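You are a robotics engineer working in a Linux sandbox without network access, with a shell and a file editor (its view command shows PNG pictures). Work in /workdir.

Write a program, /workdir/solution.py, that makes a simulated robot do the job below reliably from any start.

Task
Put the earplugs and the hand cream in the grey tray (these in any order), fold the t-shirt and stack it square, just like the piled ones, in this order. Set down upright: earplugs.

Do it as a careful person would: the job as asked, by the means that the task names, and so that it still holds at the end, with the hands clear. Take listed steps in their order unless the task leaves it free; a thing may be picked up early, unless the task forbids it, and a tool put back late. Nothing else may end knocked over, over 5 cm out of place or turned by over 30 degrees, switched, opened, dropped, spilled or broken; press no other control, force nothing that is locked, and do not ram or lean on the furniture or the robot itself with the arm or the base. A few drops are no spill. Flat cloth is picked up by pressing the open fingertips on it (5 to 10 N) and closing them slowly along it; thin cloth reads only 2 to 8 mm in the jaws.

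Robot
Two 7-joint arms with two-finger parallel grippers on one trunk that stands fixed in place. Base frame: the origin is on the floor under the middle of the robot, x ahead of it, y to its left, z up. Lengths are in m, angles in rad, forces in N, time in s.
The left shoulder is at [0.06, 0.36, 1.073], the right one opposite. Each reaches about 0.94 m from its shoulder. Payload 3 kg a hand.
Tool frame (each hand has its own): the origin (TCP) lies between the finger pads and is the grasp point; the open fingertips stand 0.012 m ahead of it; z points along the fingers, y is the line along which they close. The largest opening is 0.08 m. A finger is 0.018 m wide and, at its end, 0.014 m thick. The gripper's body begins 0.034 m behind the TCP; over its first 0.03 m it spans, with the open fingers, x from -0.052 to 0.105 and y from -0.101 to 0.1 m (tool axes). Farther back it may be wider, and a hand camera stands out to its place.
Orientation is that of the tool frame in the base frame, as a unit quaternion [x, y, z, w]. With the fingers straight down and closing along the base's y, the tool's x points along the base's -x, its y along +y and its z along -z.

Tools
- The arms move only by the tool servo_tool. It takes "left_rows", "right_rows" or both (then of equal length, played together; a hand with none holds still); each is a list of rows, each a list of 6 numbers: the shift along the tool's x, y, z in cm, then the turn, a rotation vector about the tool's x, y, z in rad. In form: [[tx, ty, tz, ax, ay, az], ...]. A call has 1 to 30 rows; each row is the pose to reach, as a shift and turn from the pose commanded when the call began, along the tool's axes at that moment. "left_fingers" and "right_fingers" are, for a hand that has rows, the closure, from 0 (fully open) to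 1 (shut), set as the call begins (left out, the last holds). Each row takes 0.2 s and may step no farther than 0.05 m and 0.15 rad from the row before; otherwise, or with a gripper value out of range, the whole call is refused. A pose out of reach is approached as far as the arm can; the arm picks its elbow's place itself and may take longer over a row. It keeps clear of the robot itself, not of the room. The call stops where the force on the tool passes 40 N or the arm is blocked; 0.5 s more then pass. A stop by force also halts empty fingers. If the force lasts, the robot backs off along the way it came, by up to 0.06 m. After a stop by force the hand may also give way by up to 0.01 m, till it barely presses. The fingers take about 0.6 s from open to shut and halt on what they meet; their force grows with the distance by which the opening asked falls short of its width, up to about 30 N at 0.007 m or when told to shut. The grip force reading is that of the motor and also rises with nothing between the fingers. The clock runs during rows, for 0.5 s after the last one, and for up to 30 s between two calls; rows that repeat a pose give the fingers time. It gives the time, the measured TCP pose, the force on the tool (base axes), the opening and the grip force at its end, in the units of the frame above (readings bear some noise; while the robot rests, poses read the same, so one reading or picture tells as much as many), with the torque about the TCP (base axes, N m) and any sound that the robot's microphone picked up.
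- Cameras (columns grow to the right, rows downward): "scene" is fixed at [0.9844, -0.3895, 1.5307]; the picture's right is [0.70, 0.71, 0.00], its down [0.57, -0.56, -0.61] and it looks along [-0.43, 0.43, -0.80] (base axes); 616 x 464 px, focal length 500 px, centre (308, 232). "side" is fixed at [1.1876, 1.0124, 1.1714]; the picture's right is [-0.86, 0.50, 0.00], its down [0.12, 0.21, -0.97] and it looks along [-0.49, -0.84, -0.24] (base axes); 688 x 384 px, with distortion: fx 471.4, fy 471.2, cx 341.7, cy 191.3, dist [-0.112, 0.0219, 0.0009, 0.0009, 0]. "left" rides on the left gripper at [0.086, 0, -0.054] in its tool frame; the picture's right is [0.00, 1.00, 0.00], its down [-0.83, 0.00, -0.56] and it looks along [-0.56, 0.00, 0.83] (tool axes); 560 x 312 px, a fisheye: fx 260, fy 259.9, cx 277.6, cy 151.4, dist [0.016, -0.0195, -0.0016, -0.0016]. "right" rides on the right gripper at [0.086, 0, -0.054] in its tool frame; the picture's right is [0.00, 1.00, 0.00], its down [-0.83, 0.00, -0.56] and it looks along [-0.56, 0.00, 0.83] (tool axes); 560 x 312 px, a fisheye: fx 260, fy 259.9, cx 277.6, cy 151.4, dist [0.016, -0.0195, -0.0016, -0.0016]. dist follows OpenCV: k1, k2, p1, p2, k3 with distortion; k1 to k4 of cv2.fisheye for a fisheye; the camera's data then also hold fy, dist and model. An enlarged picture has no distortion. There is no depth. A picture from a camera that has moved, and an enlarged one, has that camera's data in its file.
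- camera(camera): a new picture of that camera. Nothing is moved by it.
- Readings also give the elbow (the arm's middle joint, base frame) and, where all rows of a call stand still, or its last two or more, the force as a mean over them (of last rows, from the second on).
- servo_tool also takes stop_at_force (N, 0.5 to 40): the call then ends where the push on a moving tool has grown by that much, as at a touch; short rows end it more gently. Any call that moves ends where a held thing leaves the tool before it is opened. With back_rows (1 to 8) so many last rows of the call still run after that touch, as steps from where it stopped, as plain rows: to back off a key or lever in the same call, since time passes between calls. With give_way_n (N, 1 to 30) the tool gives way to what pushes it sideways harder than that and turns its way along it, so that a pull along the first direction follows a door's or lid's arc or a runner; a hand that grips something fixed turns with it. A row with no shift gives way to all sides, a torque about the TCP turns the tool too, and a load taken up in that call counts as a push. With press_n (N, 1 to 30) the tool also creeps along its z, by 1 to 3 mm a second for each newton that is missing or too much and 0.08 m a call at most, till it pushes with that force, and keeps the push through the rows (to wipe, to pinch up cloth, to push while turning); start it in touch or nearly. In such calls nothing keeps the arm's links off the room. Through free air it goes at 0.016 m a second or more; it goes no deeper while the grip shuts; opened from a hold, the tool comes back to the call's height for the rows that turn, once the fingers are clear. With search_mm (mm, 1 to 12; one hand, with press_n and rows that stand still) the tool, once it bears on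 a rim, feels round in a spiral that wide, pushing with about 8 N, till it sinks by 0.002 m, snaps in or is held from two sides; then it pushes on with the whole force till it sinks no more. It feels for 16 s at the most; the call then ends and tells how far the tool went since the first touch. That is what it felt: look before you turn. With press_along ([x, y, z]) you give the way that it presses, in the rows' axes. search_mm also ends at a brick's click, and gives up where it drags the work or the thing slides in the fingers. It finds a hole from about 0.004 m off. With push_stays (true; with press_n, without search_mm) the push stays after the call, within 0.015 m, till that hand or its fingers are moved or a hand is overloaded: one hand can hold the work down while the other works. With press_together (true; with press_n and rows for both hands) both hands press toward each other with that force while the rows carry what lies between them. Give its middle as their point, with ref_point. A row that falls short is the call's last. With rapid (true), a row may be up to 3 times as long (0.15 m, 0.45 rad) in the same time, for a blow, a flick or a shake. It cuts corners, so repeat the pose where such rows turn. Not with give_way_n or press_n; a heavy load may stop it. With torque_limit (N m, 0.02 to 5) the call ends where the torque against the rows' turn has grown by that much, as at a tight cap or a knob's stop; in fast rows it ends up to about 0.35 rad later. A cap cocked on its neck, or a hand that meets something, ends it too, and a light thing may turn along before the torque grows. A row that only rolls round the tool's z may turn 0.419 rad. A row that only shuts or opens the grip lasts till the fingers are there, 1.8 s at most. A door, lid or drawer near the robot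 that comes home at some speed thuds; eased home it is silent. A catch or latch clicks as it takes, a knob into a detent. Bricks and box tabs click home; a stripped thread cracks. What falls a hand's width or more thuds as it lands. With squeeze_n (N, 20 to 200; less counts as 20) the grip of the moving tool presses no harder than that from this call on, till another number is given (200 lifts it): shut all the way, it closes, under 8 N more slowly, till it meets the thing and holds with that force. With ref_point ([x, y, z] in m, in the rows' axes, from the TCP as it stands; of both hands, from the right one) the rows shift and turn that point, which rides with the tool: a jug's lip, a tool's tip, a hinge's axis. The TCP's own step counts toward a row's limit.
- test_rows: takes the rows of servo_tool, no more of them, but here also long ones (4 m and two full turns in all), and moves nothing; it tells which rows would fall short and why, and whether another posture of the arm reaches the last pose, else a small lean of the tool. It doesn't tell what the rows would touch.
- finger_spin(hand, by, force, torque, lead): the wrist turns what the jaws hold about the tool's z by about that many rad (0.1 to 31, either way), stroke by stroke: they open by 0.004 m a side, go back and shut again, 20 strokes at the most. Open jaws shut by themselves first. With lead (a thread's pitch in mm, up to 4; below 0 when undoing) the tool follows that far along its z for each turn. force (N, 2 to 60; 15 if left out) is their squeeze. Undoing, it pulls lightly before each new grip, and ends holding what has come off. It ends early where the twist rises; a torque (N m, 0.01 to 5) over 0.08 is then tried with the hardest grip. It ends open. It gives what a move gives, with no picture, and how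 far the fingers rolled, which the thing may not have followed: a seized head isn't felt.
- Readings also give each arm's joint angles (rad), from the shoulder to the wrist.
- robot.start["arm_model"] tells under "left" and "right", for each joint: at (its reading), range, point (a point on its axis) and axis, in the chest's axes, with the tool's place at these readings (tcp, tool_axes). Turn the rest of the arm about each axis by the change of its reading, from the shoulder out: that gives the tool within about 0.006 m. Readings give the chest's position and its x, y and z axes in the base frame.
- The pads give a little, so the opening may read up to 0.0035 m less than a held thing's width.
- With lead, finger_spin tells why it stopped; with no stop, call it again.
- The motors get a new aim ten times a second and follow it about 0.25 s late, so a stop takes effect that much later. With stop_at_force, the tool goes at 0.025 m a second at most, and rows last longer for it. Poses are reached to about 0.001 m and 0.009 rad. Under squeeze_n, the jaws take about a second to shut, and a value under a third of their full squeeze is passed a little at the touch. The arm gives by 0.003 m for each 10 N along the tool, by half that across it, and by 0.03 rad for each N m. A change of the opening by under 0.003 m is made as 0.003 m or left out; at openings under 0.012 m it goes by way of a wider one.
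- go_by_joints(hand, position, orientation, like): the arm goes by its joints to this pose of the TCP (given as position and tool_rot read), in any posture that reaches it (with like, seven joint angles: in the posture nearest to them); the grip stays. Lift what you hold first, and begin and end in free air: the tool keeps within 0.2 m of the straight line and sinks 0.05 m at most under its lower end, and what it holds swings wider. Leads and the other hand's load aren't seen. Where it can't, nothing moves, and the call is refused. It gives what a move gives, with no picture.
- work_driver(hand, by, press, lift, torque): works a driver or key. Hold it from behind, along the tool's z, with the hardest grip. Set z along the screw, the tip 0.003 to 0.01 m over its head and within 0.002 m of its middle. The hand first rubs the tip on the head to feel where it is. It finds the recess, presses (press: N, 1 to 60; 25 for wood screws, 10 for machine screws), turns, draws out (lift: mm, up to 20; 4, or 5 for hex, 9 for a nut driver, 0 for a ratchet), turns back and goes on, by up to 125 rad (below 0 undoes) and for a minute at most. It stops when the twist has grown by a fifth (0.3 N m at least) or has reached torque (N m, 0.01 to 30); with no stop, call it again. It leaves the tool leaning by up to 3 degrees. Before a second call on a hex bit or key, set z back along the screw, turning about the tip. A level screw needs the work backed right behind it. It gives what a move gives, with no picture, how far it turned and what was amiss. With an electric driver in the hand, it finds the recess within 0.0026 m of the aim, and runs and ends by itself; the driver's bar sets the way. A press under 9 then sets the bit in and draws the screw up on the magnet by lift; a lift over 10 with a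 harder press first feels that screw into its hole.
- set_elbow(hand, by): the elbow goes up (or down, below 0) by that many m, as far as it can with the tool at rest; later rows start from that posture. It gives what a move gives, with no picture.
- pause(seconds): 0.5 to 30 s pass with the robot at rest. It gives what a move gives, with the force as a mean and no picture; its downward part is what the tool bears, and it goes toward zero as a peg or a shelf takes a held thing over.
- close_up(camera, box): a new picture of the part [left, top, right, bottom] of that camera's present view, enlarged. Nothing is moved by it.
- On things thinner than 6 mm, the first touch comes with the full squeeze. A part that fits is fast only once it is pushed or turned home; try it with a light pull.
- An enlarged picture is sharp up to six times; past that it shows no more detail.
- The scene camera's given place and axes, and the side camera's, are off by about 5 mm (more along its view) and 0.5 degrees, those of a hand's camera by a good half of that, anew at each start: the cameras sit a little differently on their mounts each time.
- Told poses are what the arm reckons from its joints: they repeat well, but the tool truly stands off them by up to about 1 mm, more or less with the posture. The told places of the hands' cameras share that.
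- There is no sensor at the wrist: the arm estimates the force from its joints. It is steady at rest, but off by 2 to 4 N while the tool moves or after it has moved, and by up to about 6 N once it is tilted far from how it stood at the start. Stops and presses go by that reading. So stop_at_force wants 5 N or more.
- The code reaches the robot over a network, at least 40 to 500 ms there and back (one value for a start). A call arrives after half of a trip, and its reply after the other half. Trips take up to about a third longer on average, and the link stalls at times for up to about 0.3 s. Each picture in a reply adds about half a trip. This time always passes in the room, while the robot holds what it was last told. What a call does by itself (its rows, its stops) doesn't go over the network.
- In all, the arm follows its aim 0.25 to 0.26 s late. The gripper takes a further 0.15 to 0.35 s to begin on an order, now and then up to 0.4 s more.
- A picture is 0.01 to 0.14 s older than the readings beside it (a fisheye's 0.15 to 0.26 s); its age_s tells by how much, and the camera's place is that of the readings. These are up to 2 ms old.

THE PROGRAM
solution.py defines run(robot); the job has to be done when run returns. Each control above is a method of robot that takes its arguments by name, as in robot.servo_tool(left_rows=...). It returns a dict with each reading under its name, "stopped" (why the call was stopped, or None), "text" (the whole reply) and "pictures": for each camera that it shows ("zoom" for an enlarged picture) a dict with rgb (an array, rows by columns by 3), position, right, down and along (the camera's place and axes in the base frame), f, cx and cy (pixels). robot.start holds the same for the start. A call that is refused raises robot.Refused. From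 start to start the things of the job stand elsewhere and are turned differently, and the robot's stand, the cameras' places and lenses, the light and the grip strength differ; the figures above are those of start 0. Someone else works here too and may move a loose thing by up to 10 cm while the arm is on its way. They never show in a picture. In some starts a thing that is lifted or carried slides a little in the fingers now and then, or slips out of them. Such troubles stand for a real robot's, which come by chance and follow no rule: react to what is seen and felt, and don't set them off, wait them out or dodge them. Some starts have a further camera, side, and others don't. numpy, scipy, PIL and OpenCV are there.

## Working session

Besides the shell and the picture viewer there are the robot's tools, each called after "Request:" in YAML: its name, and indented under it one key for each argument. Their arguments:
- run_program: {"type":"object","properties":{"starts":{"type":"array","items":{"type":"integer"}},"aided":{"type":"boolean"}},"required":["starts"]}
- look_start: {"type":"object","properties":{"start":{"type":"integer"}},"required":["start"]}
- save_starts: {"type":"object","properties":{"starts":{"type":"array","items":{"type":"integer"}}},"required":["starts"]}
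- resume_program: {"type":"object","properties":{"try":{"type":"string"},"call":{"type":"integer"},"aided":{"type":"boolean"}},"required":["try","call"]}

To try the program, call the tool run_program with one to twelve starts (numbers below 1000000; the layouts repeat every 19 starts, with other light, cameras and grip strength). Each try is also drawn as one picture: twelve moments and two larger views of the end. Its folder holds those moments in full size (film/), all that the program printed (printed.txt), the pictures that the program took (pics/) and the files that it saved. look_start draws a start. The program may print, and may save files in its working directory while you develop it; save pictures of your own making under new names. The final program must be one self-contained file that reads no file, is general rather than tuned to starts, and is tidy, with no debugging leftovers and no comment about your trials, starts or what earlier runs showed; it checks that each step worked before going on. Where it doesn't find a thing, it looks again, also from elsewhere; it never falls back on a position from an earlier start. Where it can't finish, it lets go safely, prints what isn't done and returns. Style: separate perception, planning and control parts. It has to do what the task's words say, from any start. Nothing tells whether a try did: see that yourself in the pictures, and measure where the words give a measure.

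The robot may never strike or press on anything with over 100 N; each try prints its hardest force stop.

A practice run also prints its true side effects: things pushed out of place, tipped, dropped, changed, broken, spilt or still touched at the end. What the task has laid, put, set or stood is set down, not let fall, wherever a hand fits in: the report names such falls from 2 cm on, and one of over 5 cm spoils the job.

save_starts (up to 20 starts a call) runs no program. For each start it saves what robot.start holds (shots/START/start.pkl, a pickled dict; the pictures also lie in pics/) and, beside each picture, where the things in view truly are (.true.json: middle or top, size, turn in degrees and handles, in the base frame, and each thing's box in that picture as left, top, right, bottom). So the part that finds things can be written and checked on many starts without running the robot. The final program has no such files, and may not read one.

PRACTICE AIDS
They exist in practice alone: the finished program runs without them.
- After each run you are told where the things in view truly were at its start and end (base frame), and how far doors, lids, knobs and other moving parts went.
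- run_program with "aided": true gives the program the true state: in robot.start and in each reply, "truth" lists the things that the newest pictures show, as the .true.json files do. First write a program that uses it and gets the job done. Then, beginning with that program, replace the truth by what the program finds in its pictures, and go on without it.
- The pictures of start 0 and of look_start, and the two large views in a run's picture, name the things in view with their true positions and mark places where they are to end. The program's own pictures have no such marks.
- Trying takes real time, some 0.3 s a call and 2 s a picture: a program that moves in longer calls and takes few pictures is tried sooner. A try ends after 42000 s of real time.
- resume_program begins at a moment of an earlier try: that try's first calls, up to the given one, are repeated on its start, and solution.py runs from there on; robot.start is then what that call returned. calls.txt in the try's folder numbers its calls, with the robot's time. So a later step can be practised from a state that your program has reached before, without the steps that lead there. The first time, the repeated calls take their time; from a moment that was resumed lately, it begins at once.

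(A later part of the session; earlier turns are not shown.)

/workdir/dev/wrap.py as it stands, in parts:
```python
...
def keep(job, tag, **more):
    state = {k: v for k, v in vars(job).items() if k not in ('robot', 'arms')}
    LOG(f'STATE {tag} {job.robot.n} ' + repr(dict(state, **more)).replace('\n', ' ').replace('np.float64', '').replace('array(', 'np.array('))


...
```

View /workdir/v/m.png

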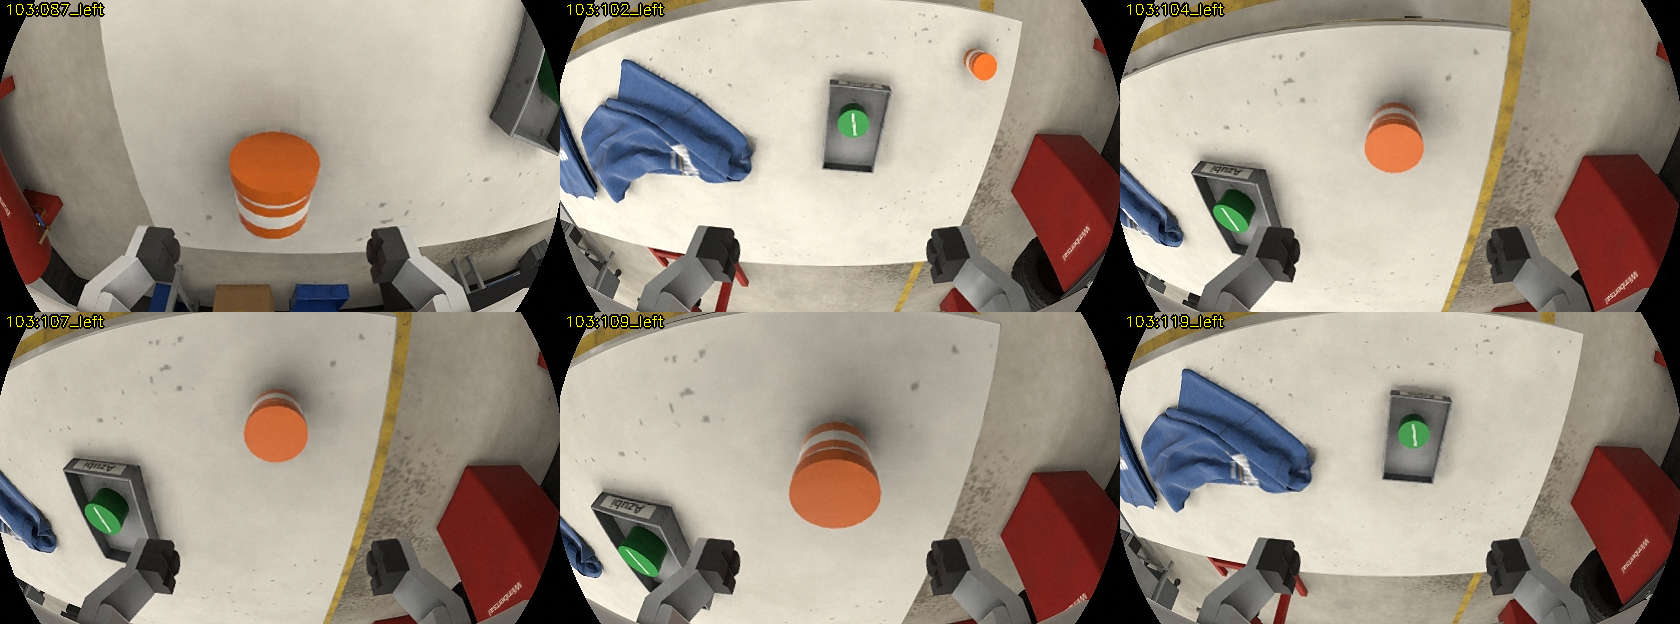

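```bash
cd /workdir && for s in 132; do echo == $s; grep -v "^STATE\|T grey\|T hem\|T earp" runs/051_start$s/log.txt | sed -E 's/ w=[0-9]+//; s/ q[-0-9.,]+//; s/np.float64//g; s/\| r .*//' | cut -c1-130 | awk '/# tip/{f=1} f' | grep -v "jar earp\|t=None" | uniq | head -60; done; for s in 102 117 121 124; do echo $s; grep -E "set_fingers<pick|jar hand cream" runs/051_start$s/log.txt | grep -B1 set_fingers | sed -E 's/ w=[0-9]+//; s/ q[-0-9.,]+//' | cut -c1-110 | grep -v "^--"; done
```

```text
== 132
   # tip hand cream True -188.9384
[25] dev<<module><_run_code 25 t=39.2 | l 0.784,0.175,0.843 F0,-1,-0 o52.0 g24
[26] lower<dev<<module> 8 t=40.2 | l 0.785,0.175,0.838 F1,-2,0 o52.0 g24
   PRINT An attempt to set up failed: the left hand did not get where it should.
[27] let_go<attempt<__exit__ 1 t=41.0 | l 0.784,0.175,0.838 F0,-2,-0 o52.0 g23 
[28] lower<let_go<attempt 16 t=42.1 | l 0.784,0.175,0.833 F-1,-1,0 o52.0 g24
[29] let_go<attempt<__exit__ 1 t=43.3 | l 0.784,0.175,0.833 F-0,-1,1 o77.0 g0 
[30] let_go<attempt<__exit__ 2 t=44.3 | l 0.785,0.175,0.900 F0,-2,-0 o77.0 g0 
[31] search<see_jars<fill_tray 25 t=50.0 | l 0.618,0.166,1.100 F0,-0,-1 o80.1 g0
[32] unwind<search<see_jars 0 t=52.8 | go_by_joints l 0.618,0.166,1.101
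      T hand cream 0.778,0.176,0.770 -99.0
   # fits [(1.0), (0.98), (0.91), (0.91), (1.03)]
   # jar hand cream [0.    0.786 0.175] 0.7645
[34] pick<put_in_tray<fill_tray 5 t=54.8 | l 0.610,0.075,0.896 F1,1,-0 o80.1 g0
      T hand cream 0.778,0.176,0.770 -99.0
[36] pick<put_in_tray<fill_tray 2 t=56.0 | l 0.613,0.074,0.833 F0,0,2 o80.1 g0
      T hand cream 0.778,0.176,0.770 -99.0
[38] pick<put_in_tray<fill_tray 1 t=57.0 | l 0.610,0.075,0.813 F1,0,1 o80.1 g0
[39] lower<pick<put_in_tray 8 t=59.2 | l 0.610,0.074,0.777 F0,-0,1 o80.1 g0
[40] set_fingers<pick<put_in_tray 1 t=61.2 | l 0.610,0.075,0.777 F0,-1,0 o45.0 g24
[41] put_in_tray<fill_tray<dev 9 t=63.6 | l 0.729,0.195,0.821 F0,1,-0 o45.0 g24
[42] lower<put_in_tray<fill_tray 9 t=66.3 | l 0.730,0.195,0.782 F1,0,0 o45.0 g24 STOP stopped in row 9 (left hand): the force on t
[43] set_fingers<release<put_in_tray 1 t=67.3 | l 0.730,0.195,0.781 F1,0,1 o56.9 g0
[44] release<put_in_tray<fill_tray 3 t=68.5 | l 0.728,0.196,0.882 F2,0,-0 o56.9 g0
[45] search<see_jars<fill_tray 6 t=70.3 | l 0.621,0.166,1.101 F0,0,0 o80.1 g0
      T hand cream 0.778,0.176,0.770 -99.0
   # fits [(1.0), (1.03), (0.95), (1.13), (1.13)]
   # jar hand cream [ 90.      0.781   0.174 139.5  ] 0.4991
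[47] see_jars<fill_tray<dev 12 t=73.7 | l 0.781,0.148,0.990 F1,0,2 o80.1 g0
      T hand cream 0.778,0.176,0.770 -99.0
   # fits [(1.0), (1.3), (1.3), (1.3), (1.3)]
   # jar hand cream [ 90.      0.781   0.175 172.5  ] 0.9552
[49] pick<stand_up<fill_tray 2 t=75.5 | l 0.780,0.175,0.902 F0,-0,0 o49.9 g0
      T hand cream 0.778,0.176,0.770 -99.0
   # jar hand cream [90.     0.776  0.175 -9.   ] 0.9613
[51] pick<stand_up<fill_tray 2 t=76.7 | l 0.777,0.175,0.838 F0,-0,0 o49.9 g0
      T hand cream 0.778,0.176,0.770 -99.0
   # jar hand cream [90.     0.777  0.172 -6.   ] 0.9689
[53] pick<stand_up<fill_tray 1 t=77.8 | l 0.777,0.172,0.818 F1,-0,1 o49.9 g0
[54] lower<pick<stand_up 8 t=79.4 | l 0.776,0.172,0.803 F0,-0,2 o49.9 g0 STOP stopped in row 5 (left hand): the force on the tool 
[55] lower<pick<stand_up 5 t=80.7 | l 0.777,0.172,0.803 F2,-1,0 o49.9 g0 STOP stopped in row 3 (left hand): the force on the tool 
   PRINT An attempt to move the hand cream failed: the fingers met something.
[56] let_go<attempt<__exit__ 1 t=81.5 | l 0.777,0.172,0.803 F2,-1,0 o49.9 g0 
[57] let_go<attempt<__exit__ 1 t=82.5 | l 0.777,0.172,0.803 F2,-1,-0 o74.9 g0 
[58] let_go<attempt<__exit__ 3 t=83.7 | l 0.776,0.172,0.900 F0,-0,-0 o74.9 g0 
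[59] search<see_jars<fill_tray 13 t=86.9 | l 0.620,0.167,1.100 F1,-1,0 o80.1 g0
      T hand cream 0.778,0.176,0.770 -99.0
   # fits [(1.0), (0.97), (0.94), (1.07), (1.07)]
   # jar hand cream [ 90.      0.781   0.175 165.   ] 0.598
[61] see_jars<fill_tray<dev 12 t=90.5 | l 0.781,0.149,0.990 F1,0,-0 o80.1 g0
      T hand cream 0.778,0.176,0.770 -99.0
   # fits [(1.0), (1.34), (1.34), (1.34), (1.34)]
   # jar hand cream [90.     0.778  0.177 -9.   ] 0.9462
[63] pick<stand_up<fill_tray 2 t=92.1 | l 0.777,0.177,0.902 F0,0,1 o49.9 g0
      T hand cream 0.778,0.176,0.770 -99.0
   # jar hand cream [90.     0.777  0.174 -9.   ] 0.9619
[65] pick<stand_up<fill_tray 2 t=93.3 | l 0.777,0.174,0.838 F0,-0,1 o49.9 g0
      T hand cream 0.778,0.176,0.770 -99.0
   # jar hand cream [90.     0.776  0.173 -9.   ] 0.9615
[67] pick<stand_up<fill_tray 1 t=94.5 | l 0.775,0.173,0.817 F-0,0,1 o49.9 g0
102
   # jar hand cream [  0.      0.618  -0.01  -24.   ] 0.6789
[24] set_fingers<pick<dev 1 t=33.2 | l 0.618,-0.010,0.762 F0,1,0 o51.8 g22
   # jar hand cream [90.     0.714  0.233 -1.5  ] 0.9536
[39] set_fingers<pick<stand_up 1 t=62.3 | l 0.714,0.233,0.782 F-1,1,0 o29.8 g22
   # jar hand cream [90.     0.643  0.452  0.   ] 0.8588
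[55] set_fingers<pick<stand_up 1 t=88.3 | l 0.645,0.452,0.766 F-1,-0,1 o50.8 g22
   # jar hand cream [ 0.     0.631  0.458 -6.   ] 0.7293
[72] set_fingers<pick<put_in_tray 1 t=121.0 | l 0.631,0.458,0.763 F0,-0,-0 o49.1 g21
   # jar hand cream [0.    0.693 0.239] 0.8361
[85] set_fingers<pick<put_in_tray 1 t=142.6 | l 0.609,0.073,0.778 F-1,-0,0 o45.0 g22
117
   # jar hand cream [  0.      0.71    0.009 -27.   ] 0.7002
[24] set_fingers<pick<dev 1 t=30.2 | l 0.710,0.009,0.762 F-0,0,2 o51.7 g20
   # jar hand cream [ 90.      0.764   0.196 -28.5  ] 0.9633
[41] set_fingers<pick<stand_up 1 t=62.4 | l 0.765,0.197,0.781 F0,1,1 o30.0 g20
   # jar hand cream [90.     0.64   0.361  1.5  ] 0.8388
[57] set_fingers<pick<stand_up 1 t=86.3 | l 0.642,0.361,0.766 F-1,-1,2 o51.0 g20
   # jar hand cream [ 0.     0.623  0.393 -7.5  ] 0.8031
[74] set_fingers<pick<put_in_tray 1 t=114.5 | l 0.623,0.393,0.763 F-0,-0,2 o49.3 g20
   # jar hand cream [0.    0.773 0.189] 0.7916
[87] set_fingers<pick<put_in_tray 1 t=134.2 | l 0.605,-0.048,0.777 F1,0,3 o44.9 g20
121
   # jar hand cream [ 0.     0.618 -0.011 -3.   ] 0.6833
[25] set_fingers<pick<dev 1 t=35.3 | l 0.618,-0.010,0.763 F0,1,2 o51.8 g25
   # jar hand cream [90.     0.729  0.071 46.5  ] 0.8737
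[41] set_fingers<pick<stand_up 1 t=63.6 | l 0.729,0.071,0.782 F2,-2,1 o30.1 g26
   # jar hand cream [90.     0.639  0.439 -1.5  ] 0.8548
[57] set_fingers<pick<stand_up 1 t=91.0 | l 0.641,0.438,0.766 F0,-0,0 o50.6 g25
   # jar hand cream [ 0.     0.625  0.436 25.5  ] 0.7007
[74] set_fingers<pick<put_in_tray 1 t=121.7 | l 0.625,0.436,0.762 F2,1,0 o49.9 g25
   # jar hand cream [0.    0.686 0.231] 0.8048
[87] set_fingers<pick<put_in_tray 1 t=142.9 | l 0.606,0.072,0.777 F-1,-2,1 o45.0 g26
124
   # jar hand cream [  0.      0.766   0.049 -12.   ] 0.7485
[24] set_fingers<pick<dev 1 t=31.2 | l 0.766,0.050,0.762 F-1,-0,-0 o51.3 g26
   # jar hand cream [90.     0.724  0.027 60.   ] 0.8907
[39] set_fingers<pick<stand_up 1 t=56.7 | l 0.724,0.028,0.781 F-1,0,0 o29.9 g26
   # jar hand cream [90.     0.641  0.39  -1.5  ] 0.8798
[55] set_fingers<pick<stand_up 1 t=83.7 | l 0.643,0.390,0.765 F-2,0,-0 o50.6 g26
   # jar hand cream [  0.      0.624   0.387 -13.5  ] 0.7641
[72] set_fingers<pick<put_in_tray 1 t=113.7 | l 0.624,0.387,0.761 F-2,-0,-0 o50.1 g26
   # jar hand cream [0.    0.738 0.182] 0.8237
[85] set_fingers<pick<put_in_tray 1 t=133.9 | l 0.611,0.059,0.777 F-2,1,2 o45.1 g26
```

```bash
cd /workdir && ls && wc -l src/* && cat build.sh && cat src/e_job.py
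```

```text
__pycache__
build.sh
dev
pics
runs
shots
solution.py
src
src_v1
src_v2
src_v3
src_v4
src_v5
start0
v
   92 src/a_base.py
  417 src/b_see.py
  202 src/c_plan.py
  129 src/d_ctl.py
  495 src/e_job.py
 1335 total
#!/bin/bash
# build.sh [dev-file]
cd /workdir
if [ -z "$1" ]; then cat src/[a-e]_*.py > solution.py; else cat src/[a-e]_*.py dev/wrap.py dev/$1.py > solution.py; fi
python3 -m py_compile solution.py && wc -l solution.py
# ------------------------------------------------------------------------------------- the job

HOLDS_CLOTH, HOLDS_TWO_LAYERS, HOLDS_FOUR_LAYERS = 0.0015, 0.0033, 0.0058
CUFF_HALF_SPAN, SHOULDER_HALF_SPAN = 0.338, 0.18
HEM_SETBACK = 0.035
FOLDING_Y = 0.045


class Job:
    """The steps of the job; each looks before it acts and checks what came of it."""

    def __init__(self, robot):
        self.robot, self.arms = robot, Arms(robot)
        self.bench = Bench(ROUGH_BENCH_HEIGHT, None, None)
        self.mount_shift = {hand: np.zeros(3) for hand in HANDS}
        self.pile = self.pile_home = self.tray = self.tray_home = None
        self.pile_height = ROUGH_PILE_HEIGHT

    def let_go(self):
        """Put down what the hands hold and take them clear."""
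        arms, z = self.arms, self.bench.z
        hanging = {hand: arms.pose(hand) for hand in HANDS
                   if HOLDS_CLOTH <= arms.opening(hand) < 0.012 and arms.pose(hand).point[2] > z + 0.15}
        with suppress(Trouble):
            arms.stay(HANDS, openings={hand: 0.04 for hand in HANDS if arms.opening(hand) < HOLDS_CLOTH})
            if 0.02 < arms.opening("left") < 0.06 and arms.reading["left_grip_force"] > 5:
                arms.lower("left", z + 0.022)
            elif hanging:
                middle = np.mean([held.point for held in hanging.values()], 0)
                y = np.clip(middle[1], -0.05, 0.1)
                arms.move(*({hand: shifted(held, (self.bench.front + ahead, y, z + height) - middle)
                             for hand, held in hanging.items()} for ahead, height in ((0.15, 0.6), (0.25, 0.4), (0.2, 0.13))))
        with suppress(Trouble):
            arms.stay(HANDS, openings={hand: arms.opening(hand) + 0.025 for hand in HANDS})
            arms.move({hand: raised(arms.pose(hand), max(0, z + 0.16 - arms.pose(hand).point[2])) for hand in HANDS})

    @contextmanager
    def attempt(self, name):
        """Let go after a failure, so that the caller can look again and repeat the step."""
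        try:
            yield
        except Trouble as trouble:
            print(f"An attempt to {name} failed: {trouble}.")
            self.let_go()

    def insist(self, name, step):
        for _ in range(2):
            with self.attempt(name):
                return step()
        raise Trouble(f"it was not possible to {name}")

    # Looking

    def picture(self, hand):
        data = self.robot.camera(camera=hand)["pictures"][hand]
        return Picture(data, self.arms.opening(hand), self.bench.z, self.mount_shift[hand])

    def look_from(self, height, **spots):
        """Take the named hands, open, above these spots and get a picture from each."""
        self.arms.move({hand: reaching(hand, np.asarray(xy), self.bench.z + height, 0) for hand, xy in spots.items()},
                       openings={hand: FULL_OPENING for hand in spots})
        for hand in spots:
            self.arms.unwind(hand)
        return [self.picture(hand) for hand in spots]

    def search(self, name, hand, around, find, height=0.42):
        """Look for a thing from above a spot and, if it does not show, from elsewhere."""
        for *shift, scale in ((0, 0, 1), (0.05, -0.1, 1), (-0.03, 0.1, 1), (-0.04, 0, 0.6), (-0.04, -0.15, 0.6), (0.06, 0, 0.6)):
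            found = find(*self.look_from(max(0.2, height * scale), **{hand: np.add(around, shift)}))
            if found:
                return found
        raise Trouble(f"the {name} was not found")

    def see_pile(self, expected):
        around = np.clip(expected.centre[0] - 0.14, 0.5, 0.64), max(expected.centre[1], -0.68)
        self.pile = self.search("pile", "right", around, lambda picture: follow_pile(
            picture, self.bench, self.pile._replace(place=expected), self.pile_height))
        return self.pile.place

    def see_shirt(self, name, y, find):
        """Look for a feature of the shirt with both hands and, if it does not show, from elsewhere."""
        for x, apart, height in ((0.56, 0.17, 0.36), (0.62, 0.2, 0.42), (0.53, 0.15, 0.3)):
            pictures = self.look_from(height, left=(x, y + apart), right=(x, y - apart))
            outlines = cloth_outlines(pictures, self.bench, 0.004, pile=self.pile)
            found = outlines and find(outlines[0], pictures)
            if found:
                return found, outlines[0]
        raise Trouble(f"the shirt's {name} was not found")

    def survey(self):
        """Calibrate the hand cameras and measure the table and the pile."""
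        for x, height in ((0.6, 0.40), (0.56, 0.43), (0.62, 0.36)):
            pictures = self.look_from(height, left=(x, 0.25), right=(x, -0.55))
            shifts = [find_mount_shift(picture, self.arms.pose(hand)) for hand, picture in zip(HANDS, pictures)]
            if all(shift is not None for shift in shifts):
                break
        self.mount_shift.update({hand: shift for hand, shift in zip(HANDS, shifts) if shift is not None})
        self.bench = self.search("table", "left", (0.53, 0.25), lambda picture: find_bench([picture], self.bench.z))
        bare = find_bare_spot([self.picture("left")], self.bench)
        self.arms.move({"left": pose(bare, self.bench.z + 0.1)}, openings={"left": 0.02})
        self.arms.move({"left": pose(bare, self.bench.z + 0.025)}, stop_at_force=8)
        self.arms.move({"left": raised(self.arms.pose("left"), -0.03)}, step=0.0015, stop_at_force=6)
        self.arms.touch_down(["left"], 9)
        self.bench = self.bench._replace(z=self.arms.pose("left").point[2] - FINGERTIP)
        self.arms.rise(["left"], 0.12)
        self.pile = self.search("pile", "right", (0.62, -0.58), lambda picture: find_pile(picture, self.bench), 0.46)
        self.pile_home = self.pile.place

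    # Jars and tray

    def see_jars(self):
        """Look for the tray and the jars. Tells how the jars lie and where there is cloth."""
        jars, trays, cloth = dict.fromkeys(JARS), [], []

        def find(picture):
            jars.update({jar: find_jar(picture, self.bench, jar) for jar in JARS if not jars[jar]})
            trays.extend(filter(None, [find_tray(picture, self.bench)]))
            cloth.extend(cloth_outlines([picture], self.bench, 0.01))
            return trays and all(jars.values())

        y = max(self.bench.left - 0.33, self.tray.centre[1] - 0.05 if self.tray else 0)
        self.search("tray or a jar", "left", (0.62, y), find, 0.36)
        self.tray = trays[0]
        for jar in self.waiting(jars):
            if jar.plain:  # Only a look from right above tells whether it lies flat or on its rim.
                self.arms.move({"left": reaching("left", jars[jar].centre - [0, 0.025], self.bench.z + 0.25, -90)})
                jars[jar] = find_jar(self.picture("left"), self.bench, jar) or jars[jar]
        return jars, cloth

    def waiting(self, jars):
        """The jars that do not yet stand in the tray."""
        return [jar for jar, lie in jars.items() if lie.tip or not in_tray(jar, lie.centre, self.tray)]

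    def fill_tray(self):
        """Handle one jar at a time, looking anew each time, until both stand in the tray."""
        for _ in range(12):
            jars, cloth = self.see_jars()
            if not self.waiting(jars):
                return
            jar = self.waiting(jars)[0]
            with self.attempt(f"move the {jar.name}"):
                if jars[jar].tip:
                    self.stand_up(jar, jars[jar])
                else:
                    self.put_in_tray(jar, jars, cloth)
        raise Trouble("the jars did not get into the tray")

    def pick(self, jar, lie, grasp, by_ends=False):
        """Take a jar, checking on the way that it is still there. Tells where it was taken."""
        arms = self.arms
        width, opening = (jar.height, jar.height + 0.02) if by_ends else (2 * jar.radius, FULL_OPENING)
        for gap, leeway in ((0.12, 0.025), (0.055, 0.012)):
            arms.move({"left": raised(grasp, gap)}, openings={"left": opening})
            seen = find_jar(self.picture("left"), self.bench, jar, lie)
            if not seen or distance(seen.centre, lie.centre) > leeway:
                raise Trouble("it is no longer where it was")
            grasp, lie = shifted(grasp, np.append(seen.centre - lie.centre, 0)), seen
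        arms.move({"left": raised(grasp, 0.035)})
        if not arms.lower("left", grasp.point[2]):
            raise Trouble("the fingers met something")
        arms.set_fingers(["left"], 0, squeeze_n=25)
        if abs(arms.opening("left") - width) > 0.009:
            raise Trouble("the grasp missed")
        return grasp

    def put_in_tray(self, jar, jars, cloth):
        """Carry a standing jar over the tray's wall and set it down; if that fails, take it back."""
        arms, other = self.arms, next(other for other in JARS if other != jar)
        slot = plan_slot(jar, self.tray, other, jars[other].centre)
        walls = evenly(np.repeat(rectangle(self.tray, TRAY_LENGTH, TRAY_WIDTH), 5, 0))
        obstacles = np.vstack([jars[other].centre + other.radius * unit(np.arange(0, 360, 30)), walls, *cloth])
        plan = plan_jar_move(jars[jar].centre, slot, self.bench.z + jar.grip, obstacles)
        if plan is None:
            raise Trouble("it is out of reach")
        grasp, goal = self.pick(jar, jars[jar], plan[0]), plan[1]
        passes_other = distance(np.linspace(grasp.point[:2], slot.centre, 20), jars[other].centre).min() < 0.075
        lift = max(TRAY_HEIGHT, other.height * passes_other) + 0.014
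        for start, end in ((grasp, goal), (goal, grasp)):
            arms.move({"left": raised(start, lift)}, {"left": raised(end, lift)}, step=0.025)
            if arms.lower("left", end.point[2], slack=0.016):
                break
        arms.release(["left"], arms.opening("left") + 0.012, (0, 0, 0.1))

    def stand_up(self, jar, lie):
        """Take a fallen jar one step toward standing: to a bare corner, or through a quarter turn there."""
        arms, z = self.arms, self.bench.z + jar.radius
        corner = np.array([self.bench.front + 0.1, self.bench.left - 0.1])
        if lie.tip == 180:
            grasp = self.pick(jar, lie, reaching("left", lie.centre, self.bench.z + jar.grip, -90))
            goal = pose(corner, z + 0.014, 180, 60, 0)
        elif distance(lie.centre, corner) > 0.06 or abs(lie.angle) > 25:
            yaw = wrap(lie.angle + 135, 180) - 45
            grasp = self.pick(jar, lie, reaching("left", lie.centre, z + 0.016, yaw), by_ends=True)
            goal = pose(corner, z + 0.012, yaw - lie.angle)
        else:
            grasp = self.pick(jar, lie, pose(spot(lie, jar.height / 2 - 0.013, 0), z, lie.angle + 180))
            height = unit(jar.tilt) @ (jar.radius, jar.height - 0.013) - 0.005
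            goal = pose(corner, self.bench.z + height, 180, jar.tilt, 0)
        lift = 0.042 if distance(lie.centre, corner) > 0.06 else 0.025
        arms.move({"left": raised(grasp, lift)}, {"left": raised(goal, lift)}, step=0.03)
        arms.lower("left", goal.point[2])
        arms.release(["left"], arms.opening("left") + 0.02, -0.06 * goal.axes[:, 2])
        arms.rise(["left"], 0.1)

    def slide_tray(self, goal):
        """Slide the tray by one of its walls, so slowly that the jars in it stay as they stand."""
        arms = self.arms
        for _ in range(6):
            jars, _ = self.see_jars()
            if distance(self.tray.centre, goal.centre) < 0.02 and abs(self.tray.angle - goal.angle) < 10:
                return
            point = plan_tray_hold(self.tray, jars)
            hold, target = (pose(spot(tray, *point), self.bench.z + 0.021, tray.angle) for tray in (self.tray, goal))
            with self.attempt("slide the tray"):
                arms.move({"left": raised(hold, 0.1)}, {"left": raised(hold, 0.04)}, openings={"left": 0.028})
                if arms.lower("left", hold.point[2]):
                    arms.set_fingers(["left"], 0, squeeze_n=20)
                    arms.move({"left": raised(target, arms.pose("left").point[2] - target.point[2])}, step=0.002)
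                    self.tray = goal
                arms.release(["left"], 0.025, (0, 0, 0.1))
        raise Trouble("the tray could not be slid")

    def clear_tray_away(self):
        self.tray_home = self.tray
        self.slide_tray(Place(np.array([np.clip(self.tray.centre[0], 0.66, 0.76), min(self.bench.left - 0.06, 0.47)]), 0))
        self.fill_tray()

    def return_tray(self):
        self.slide_tray(self.tray_home)
        self.fill_tray()

    # Pile

    def fetch_pile(self, left_limit):
        """Slide the pile to where both hands reach it, keeping it to the right of a limit."""
        goal = Place(np.array([self.bench.front + 0.095, -0.43]), -68)
        place = self.see_pile(self.pile.place)
        for _ in range(6):
            turn = wrap(goal.angle - place.angle)
            if distance(place.centre, goal.centre) < 0.015 and abs(turn) < 7:
                return
            aim = goal._replace(angle=place.angle + turn * (abs(turn) > 5))
            with self.attempt("slide the pile"):
                way = plan_drag(self.pile, aim, self.bench, left_limit)
                self.pile_height = self.arms.drag("right", way, self.bench.z + self.pile_height) - self.bench.z
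                place = aim
            place = self.see_pile(place)
        raise Trouble("the pile could not be slid")

    def return_pile(self):
        """Push the pile home by its rim, since pressing on it would shift the shirt that it carries."""
        home, bare = self.pile_home, self.pile
        if misplacement(self.see_pile(bare.place), bare.place) < 0.05:
            self.pile = bare
        for _ in range(5):
            miss = misplacement(self.pile.place, home)
            fingers, end = min((plan_push(self.pile, home, way) for way in (0, -90)), key=lambda plan: misplacement(plan[1], home))
            note("push", self.pile.place, fingers[0], fingers[-1], end, "home", home)
            if miss < 0.02 or misplacement(end, home) > miss - 0.008:
                break
            with self.attempt("push the pile"):
                self.arms.push("right", fingers, self.bench.z)
            self.see_pile(end)
        if misplacement(self.pile.place, home) > 0.045:
            raise Trouble("the pile could not be put back")

    # Shirt

    def check_hold(self, hands=HANDS, least=HOLDS_CLOTH):
        for hand in hands:
            if self.arms.opening(hand) < least:
                raise Trouble(f"the {hand} hand does not hold the cloth")

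    def pinch(self, targets, deeper, least=HOLDS_CLOTH, opening=0.04, wider=0, **options):
        """Pinch the cloth; a hand that gets too few layers tries again, farther in or more widely."""
        if any(target.point[0] < self.bench.front + 0.01 for target in targets.values()):
            raise Trouble("the cloth hangs over the table's edge")
        for enough in (least, least, 0.7 * least, HOLDS_CLOTH):
            self.arms.pinch(targets, opening, **options)
            targets = {hand: shifted(target, np.append(deeper[hand], 0))
                       for hand, target in targets.items() if self.arms.opening(hand) < max(enough, HOLDS_CLOTH)}
            if not targets:
                return
            opening = min(opening + wider, 0.07)
            self.arms.release(list(targets), opening, (0, 0, 0.04))
        raise Trouble("the cloth could not be pinched")

    def lane(self):
        """The middle of the free stretch of table between the pile and the tray."""
        pile_edge = rectangle(*self.pile)[:, 1].max()
        return np.clip((pile_edge + self.tray.centre[1] - TRAY_WIDTH / 2) / 2, -0.01, 0.03)

    def see_cuffs(self):
        def find_roughly(picture):
            outlines = cloth_outlines([picture], self.bench, 0.006, pile=self.pile)
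            return outlines and find_cuffs(outlines[0])

        def find_closely(picture):
            outlines = cloth_outlines([picture], self.bench, 0.006, Grid.around(middle, 0.2, 0.001), self.pile)
            return outlines and find_cuffs(outlines[0])

        rough = self.search("shirt's cuffs", "right", (0.56, self.pile.place.centre[1] + 0.42), find_roughly, 0.3)
        middle = (rough[0].point + rough[1].point) / 2
        return self.search("shirt's cuffs", "right", middle - [0.04, 0], find_closely, 0.2)

    def spread(self):
        """Lift the shirt by its cuffs and lay it down with its hem toward the robot."""
        arms, z, front, y = self.arms, self.bench.z, self.bench.front, self.lane()
        left, right = self.see_cuffs()
        way = min(left, right, key=lambda corner: corner.point[0]).inward
        at_left, at_right = spot(Place(left.point, way), 0.039, 0.014), spot(Place(right.point, way), 0.012, 0.012)
        arms.move({"left": pose(at_left + [-0.07, 0.33], z + 0.21, way - 47, 12)}, openings={"left": 0.04})
        self.pinch({"right": pose(at_right, z, way - 27)}, {"right": 0.01 * unit(way + 45)}, thickness=0.008)
        arms.move({"right": pose(at_right + [0.008, -0.052], z + 0.11, way - 27, 30, 80)})
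        self.pinch({"left": pose(at_left, z, way - 47, 12)}, {"left": 0.01 * unit(way)})
        wide = CUFF_HALF_SPAN
        arms.move({"left": pose((0.62, at_left[1] + 0.13), z + 0.26, -35, 30), "right": pose((0.66, at_right[1] - 0.07), z + 0.26, 10, 30)},
                  {"left": pose((0.62, y + 0.18), z + 0.51, -25, 45), "right": pose((0.62, y - wide), z + 0.51, 0, 45)},
                  {"left": pose((0.56, y + wide), z + 0.66, -15, 55), "right": pose((0.56, y - wide), z + 0.66, -5, 55)})
        self.check_hold()
        path = ((3, front - 0.05, 0.59, wide, 45), (5, front - 0.05, 0.36, wide, 30), (8, 0.84, 0.24, wide, 30),
                (3, 0.89, 0.33, wide, 40), (6, 0.87, 0.07, 0.30, 22))
        arms.move(*(Swing(rows, "even", abreast(x, y, z + height, half_span, tilt, (None, None)))
                    for rows, x, height, half_span, tilt in path))
        self.check_hold()
        arms.release(HANDS, 0.06)

    def take_edge(self, place, points, **options):
        """Pinch two points of an edge that faces the robot. Tells how far apart to hold them, halved."""
        self.pinch({hand: pose(point, self.bench.z, place.angle + yaw) for hand, point, yaw in zip(HANDS, points, (-90, 90))},
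                   {hand: 0.01 * unit(place.angle + way) for hand, way in zip(HANDS, (-60, 60))}, **options)
        return distance(*(self.arms.pose(hand).point for hand in HANDS)) / 2 + 0.003

    def swing(self, y, half_span, *path):
        """Carry the cloth between both hands through (rows, pace, x, height, tilt)."""
        self.arms.move(*(Swing(rows, pace, abreast(x, y, self.bench.z + height, half_span, tilt))
                         for rows, pace, x, height, tilt in path))
        self.check_hold()

    def turn_over(self):
        """Lift the shirt by its hem and lay it down, other side up, with its collar toward the robot."""
        y, clear = self.lane(), self.bench.front - 0.06
        (hem, length), _ = self.see_shirt("hem", y, lambda outline, _: find_hem(outline))
        note("hem edge", hem, length)
        half_span = self.take_edge(hem, spot(hem, 0.03, np.array([1, -1]) * (length / 2 - 0.015)))
        self.swing(y, half_span, (7, "start", 0.62, 0.36, 10), (7, "stop", 0.58, 0.72, 40))
        self.swing(y, half_span, (3, "soft", clear, 0.68, 35), (6, "soft", clear, 0.31, 10), (10, "soft", 0.86, 0.45, 40),
                   (2, "even", 0.86, 0.45, 40), (10, "soft", 0.86, 0.06, 15))
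        self.arms.release(HANDS, 0.05)

    def fold_in_half(self):
        """Lift the shirt by its shoulders, lay its lower half down and the upper half back over it."""
        y, hem_goal = FOLDING_Y, self.bench.front + 0.045
        collar, outline = self.see_shirt("collar", self.lane(), lambda outline, _: find_collar(outline))
        note("collar", collar)
        sides = np.array([1, -1]) * SHOULDER_HALF_SPAN
        inset = 0.034 + np.nanmedian([extent(outline, collar, side)[0] for side in sides])
        half_span = self.take_edge(collar, spot(collar, inset, sides), least=HOLDS_TWO_LAYERS, force=9)
        drag_height = 0.394 - 1.25 * (inset - 0.085)
        for _ in range(5):
            hem = self.lay_lower_half(half_span, drag_height)
            note("hem", hem, "inset", inset, "height", drag_height)
            if -0.04 < hem - hem_goal < 0.016:
                break
            drag_height += np.clip((hem_goal - hem) / 2.4, -0.02, 0.008)
        self.lay_shoulders(half_span, hem - HEM_SETBACK + inset - 0.017)
        return Place(np.array([hem - HEM_SETBACK, y]), 0)

    def lay_lower_half(self, half_span, drag_height):
        """Draw the hanging shirt over the table's edge and begin to fold it back. Tells where the hem lies."""
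        y, clear = FOLDING_Y, self.bench.front - 0.06
        self.swing(y, half_span, (7, "start", 0.62, 0.36, 10), (7, "stop", 0.58, 0.70, 40))
        self.swing(y, half_span, (3, "soft", clear, 0.66, 35), (6, "soft", clear, 0.22, 10), (8, "soft", 0.87, 0.20, 30),
                   (5, "soft", 0.87, drag_height, 40))
        self.swing(y, half_span, (4, "soft", 0.895, 0.28, 35), (7, "soft", 0.70, 0.16, 0))
        return find_laid_hem([self.picture(hand) for hand in HANDS], self.bench, y)

    def lay_shoulders(self, half_span, x):
        """Bring the shoulders down briskly, so that the collar swings out ahead of them, and let go."""
        self.swing(FOLDING_Y, half_span, (2, "soft", x + 0.085, 0.16, 0))
        self.swing(FOLDING_Y, half_span, (2, "even", x - 0.005, 0.10, 0), (1, "even", x, 0.03, 0), (2, "even", x, 0.022, 0))
        self.arms.unpinch(HANDS, 0.055, (-0.023, 0, 0))

    def see_half(self, expected):
        """The halved shirt's collar, with the middle line taken through the print, and its outline."""
        logo, outline = self.see_shirt("print", FOLDING_Y, lambda outline, pictures: find_print(pictures, outline, self.bench.z + 0.01))
        collar = expected._replace(angle=np.clip(heading(logo.centre - expected.centre), -6, 6))
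        note("half", expected, logo, collar.angle, [extent(outline, collar, across)[1] for across in (0.13, -0.13)])
        if abs(logo.angle) > 10 or not abs(extent(outline, collar, self.pile.width / 2)[1] - self.pile.length) < 0.05:
            raise Trouble("the shirt does not lie folded in half")
        return collar, outline

    def take_crease(self, collar, length):
        """Pinch the halved shirt at both ends of its left crease, one hand at a time as the arms come close."""
        arms, z, crease = self.arms, self.bench.z, self.pile.width / 2
        far = spot(collar, length - 0.025, crease + 0.002)
        nears = spot(collar, HEM_SETBACK + np.array([0.048, 0.04, 0.032, 0.024]), crease + 0.003)
        lean = next((tilt for tilt in range(12, 40, 2)
                     if stretch("left", pose(far, z + 0.016, -180, tilt, 0)) < FULL_STRETCH), 40)
        arms.move(Swing(8, "start", {"left": pose((0.68, 0.25), z + 0.26, -100, 5, -20), "right": pose((0.55, -0.15), z + 0.3, 0, 5)}),
                  Swing(7, "stop", {"left": pose(far, z + 0.1, -180, lean, 0), "right": pose(nears[0] - [0.03, 0.24], z + 0.14, 0, 20)}))
        self.pinch({"left": pose(far, z, -180, lean, 0)}, {"left": -0.005 * unit(collar.angle)},
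                   least=0.0036, opening=0.05, thickness=0.008, force=9)
        arms.move({"left": pose(far - [0.005, 0], z + 0.052, -180, 34, -62)})
        for near in nears:
            if arms.gets_to("right", pose(near - [0.02, 0.07], z + 0.08, 0, 20), pose(near, z + 0.075, 0, 20)):
                break
        self.pinch({"right": pose(near, z, 0, 20)}, {"right": (0, 0)},
                   least=HOLDS_FOUR_LAYERS, opening=0.05, wider=0.01, thickness=0.008, force=9)
        return near, far

    def fold_onto_pile(self, collar, length):
        """Lift the halved shirt along its left crease and lay it on the pile with both sides under."""
        arms, z, pile = self.arms, self.bench.z, self.pile
        near, far = self.take_crease(collar, length)
        half_span = distance(near, far) / 2 + 0.003
        arms.move(Swing(5, "soft", {"left": pose(far - [0, 0.02], z + 0.12, -180, 34, -55),
                                    "right": pose(near - [0.003, 0.02], z + 0.12, 0, 28, 25)}),
                  Swing(8, "start", in_line(np.array([0.70, 0.06]), 30, z + 0.36, half_span, 20)),
                  Swing(9, "stop", in_line(np.array([0.62, -0.12]), 85, z + 0.64, half_span, 35)))
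        self.check_hold()
        alongs = 0.02 - length / 2 + np.array([0, 2 * half_span])

        def over_pile(tilt, *spots):
            """Each hand so far in from the pile's right edge and so high above its top."""
            return {hand: reaching(hand, spot(pile.place, along, inward - pile.width / 2), z + self.pile_height + height,
                                   pile.place.angle + yaw, tilt, 0.70)
                    for hand, along, yaw, (inward, height) in zip(HANDS, alongs, (0, 180), spots)}

        # The doubled lower end, in the left hand, needs more cloth for its creases than the shoulders do.
        above = over_pile(30, (0.02, 0.56), (0.025, 0.56))
        arms.move(Swing(9, "soft", above), Swing(4, "even", above))
        arms.move(Swing(12, "soft", over_pile(20, (0.288, 0.276), (0.283, 0.264))))
        arms.move(Swing(12, "soft", over_pile(0, (0.014, 0.04), (0.032, 0.04))))
        self.check_hold()
        arms.release(HANDS, 0.04, np.append(-0.02 * unit(pile.place.angle + 30), 0.08))
        self.pile_height += 0.022
        arms.move(Swing(9, "soft", {"left": pose((0.5, 0.2), z + 0.36), "right": pose((0.52, pile.place.centre[1]), z + 0.41)}),
                  openings={hand: FULL_OPENING for hand in HANDS})

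    def pat_crease(self):
        """Press down the roll that has formed along the pile's left edge."""
        place, top = self.pile.place, self.bench.z + self.pile_height
        for along in (-0.11, 0.03):
            pressed = pose(spot(place, along, self.pile.width / 2 - 0.03), top + 0.004, place.angle + 90)
            self.arms.move(*({"right": raised(pressed, gap)} for gap in (0.09, 0.05)), openings={"right": 0.06})
            self.arms.move({"right": pressed}, stop_at_force=7)
            self.arms.rise(["right"], 0.09)

    def lies_square(self):
        """Whether the shirt keeps to the pile's edges and shows its print straight and in the middle."""
        place, length, width = self.pile

        def find(picture):
            outlines = cloth_outlines([picture], self.bench, self.pile_height, Grid.around(place.centre, 0.3, 0.002))
            logo = outlines and find_print([picture], outlines[0], self.bench.z + self.pile_height + 0.01)
            return logo and (logo, outlines[0])

        around = np.clip(place.centre[0] - 0.1, 0.5, 0.66), max(place.centre[1], -0.68)
        logo, outline = self.search("stacked shirt", "right", around, find)
        along, across = local(place, outline)
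        overhang = max(abs(along).max() - length / 2, abs(across).max() - width / 2)
        note("square", overhang, local(place, logo.centre), wrap(logo.angle - place.angle, 180))
        return overhang < 0.035 and abs(local(place, logo.centre)[1]) < 0.025 and abs(wrap(logo.angle - place.angle, 180)) < 10

    def stack_shirt(self):
        self.clear_tray_away()
        self.insist("spread the shirt", self.spread)
        self.insist("turn the shirt over", self.turn_over)
        collar, outline = self.see_half(self.insist("fold the shirt in half", self.fold_in_half))
        self.fetch_pile(outline[:, 1].min())
        self.fold_onto_pile(collar, extent(outline, collar, self.pile.width / 2)[1])
        self.pat_crease()
        if not self.lies_square():
            print("Not done: the t-shirt is on the pile, but it does not lie square.")


def note(*values):
    print(*values)


def run(robot):
    job = Job(robot)
    steps = [("find the table and the pile", job.survey),
             ("put the earplugs and the hand cream in the tray", job.fill_tray),
             ("fold the t-shirt and stack it", job.stack_shirt),
             ("put the tray back", job.return_tray),
             ("put the pile back", job.return_pile)]
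    for index, (_, step) in enumerate(steps):
        try:
            step()
        except Trouble as trouble:
            job.let_go()
            print(f"Stopped, since {trouble}. Not done: " + "; ".join(name for name, _ in steps[index:]) + ".")
            return
```

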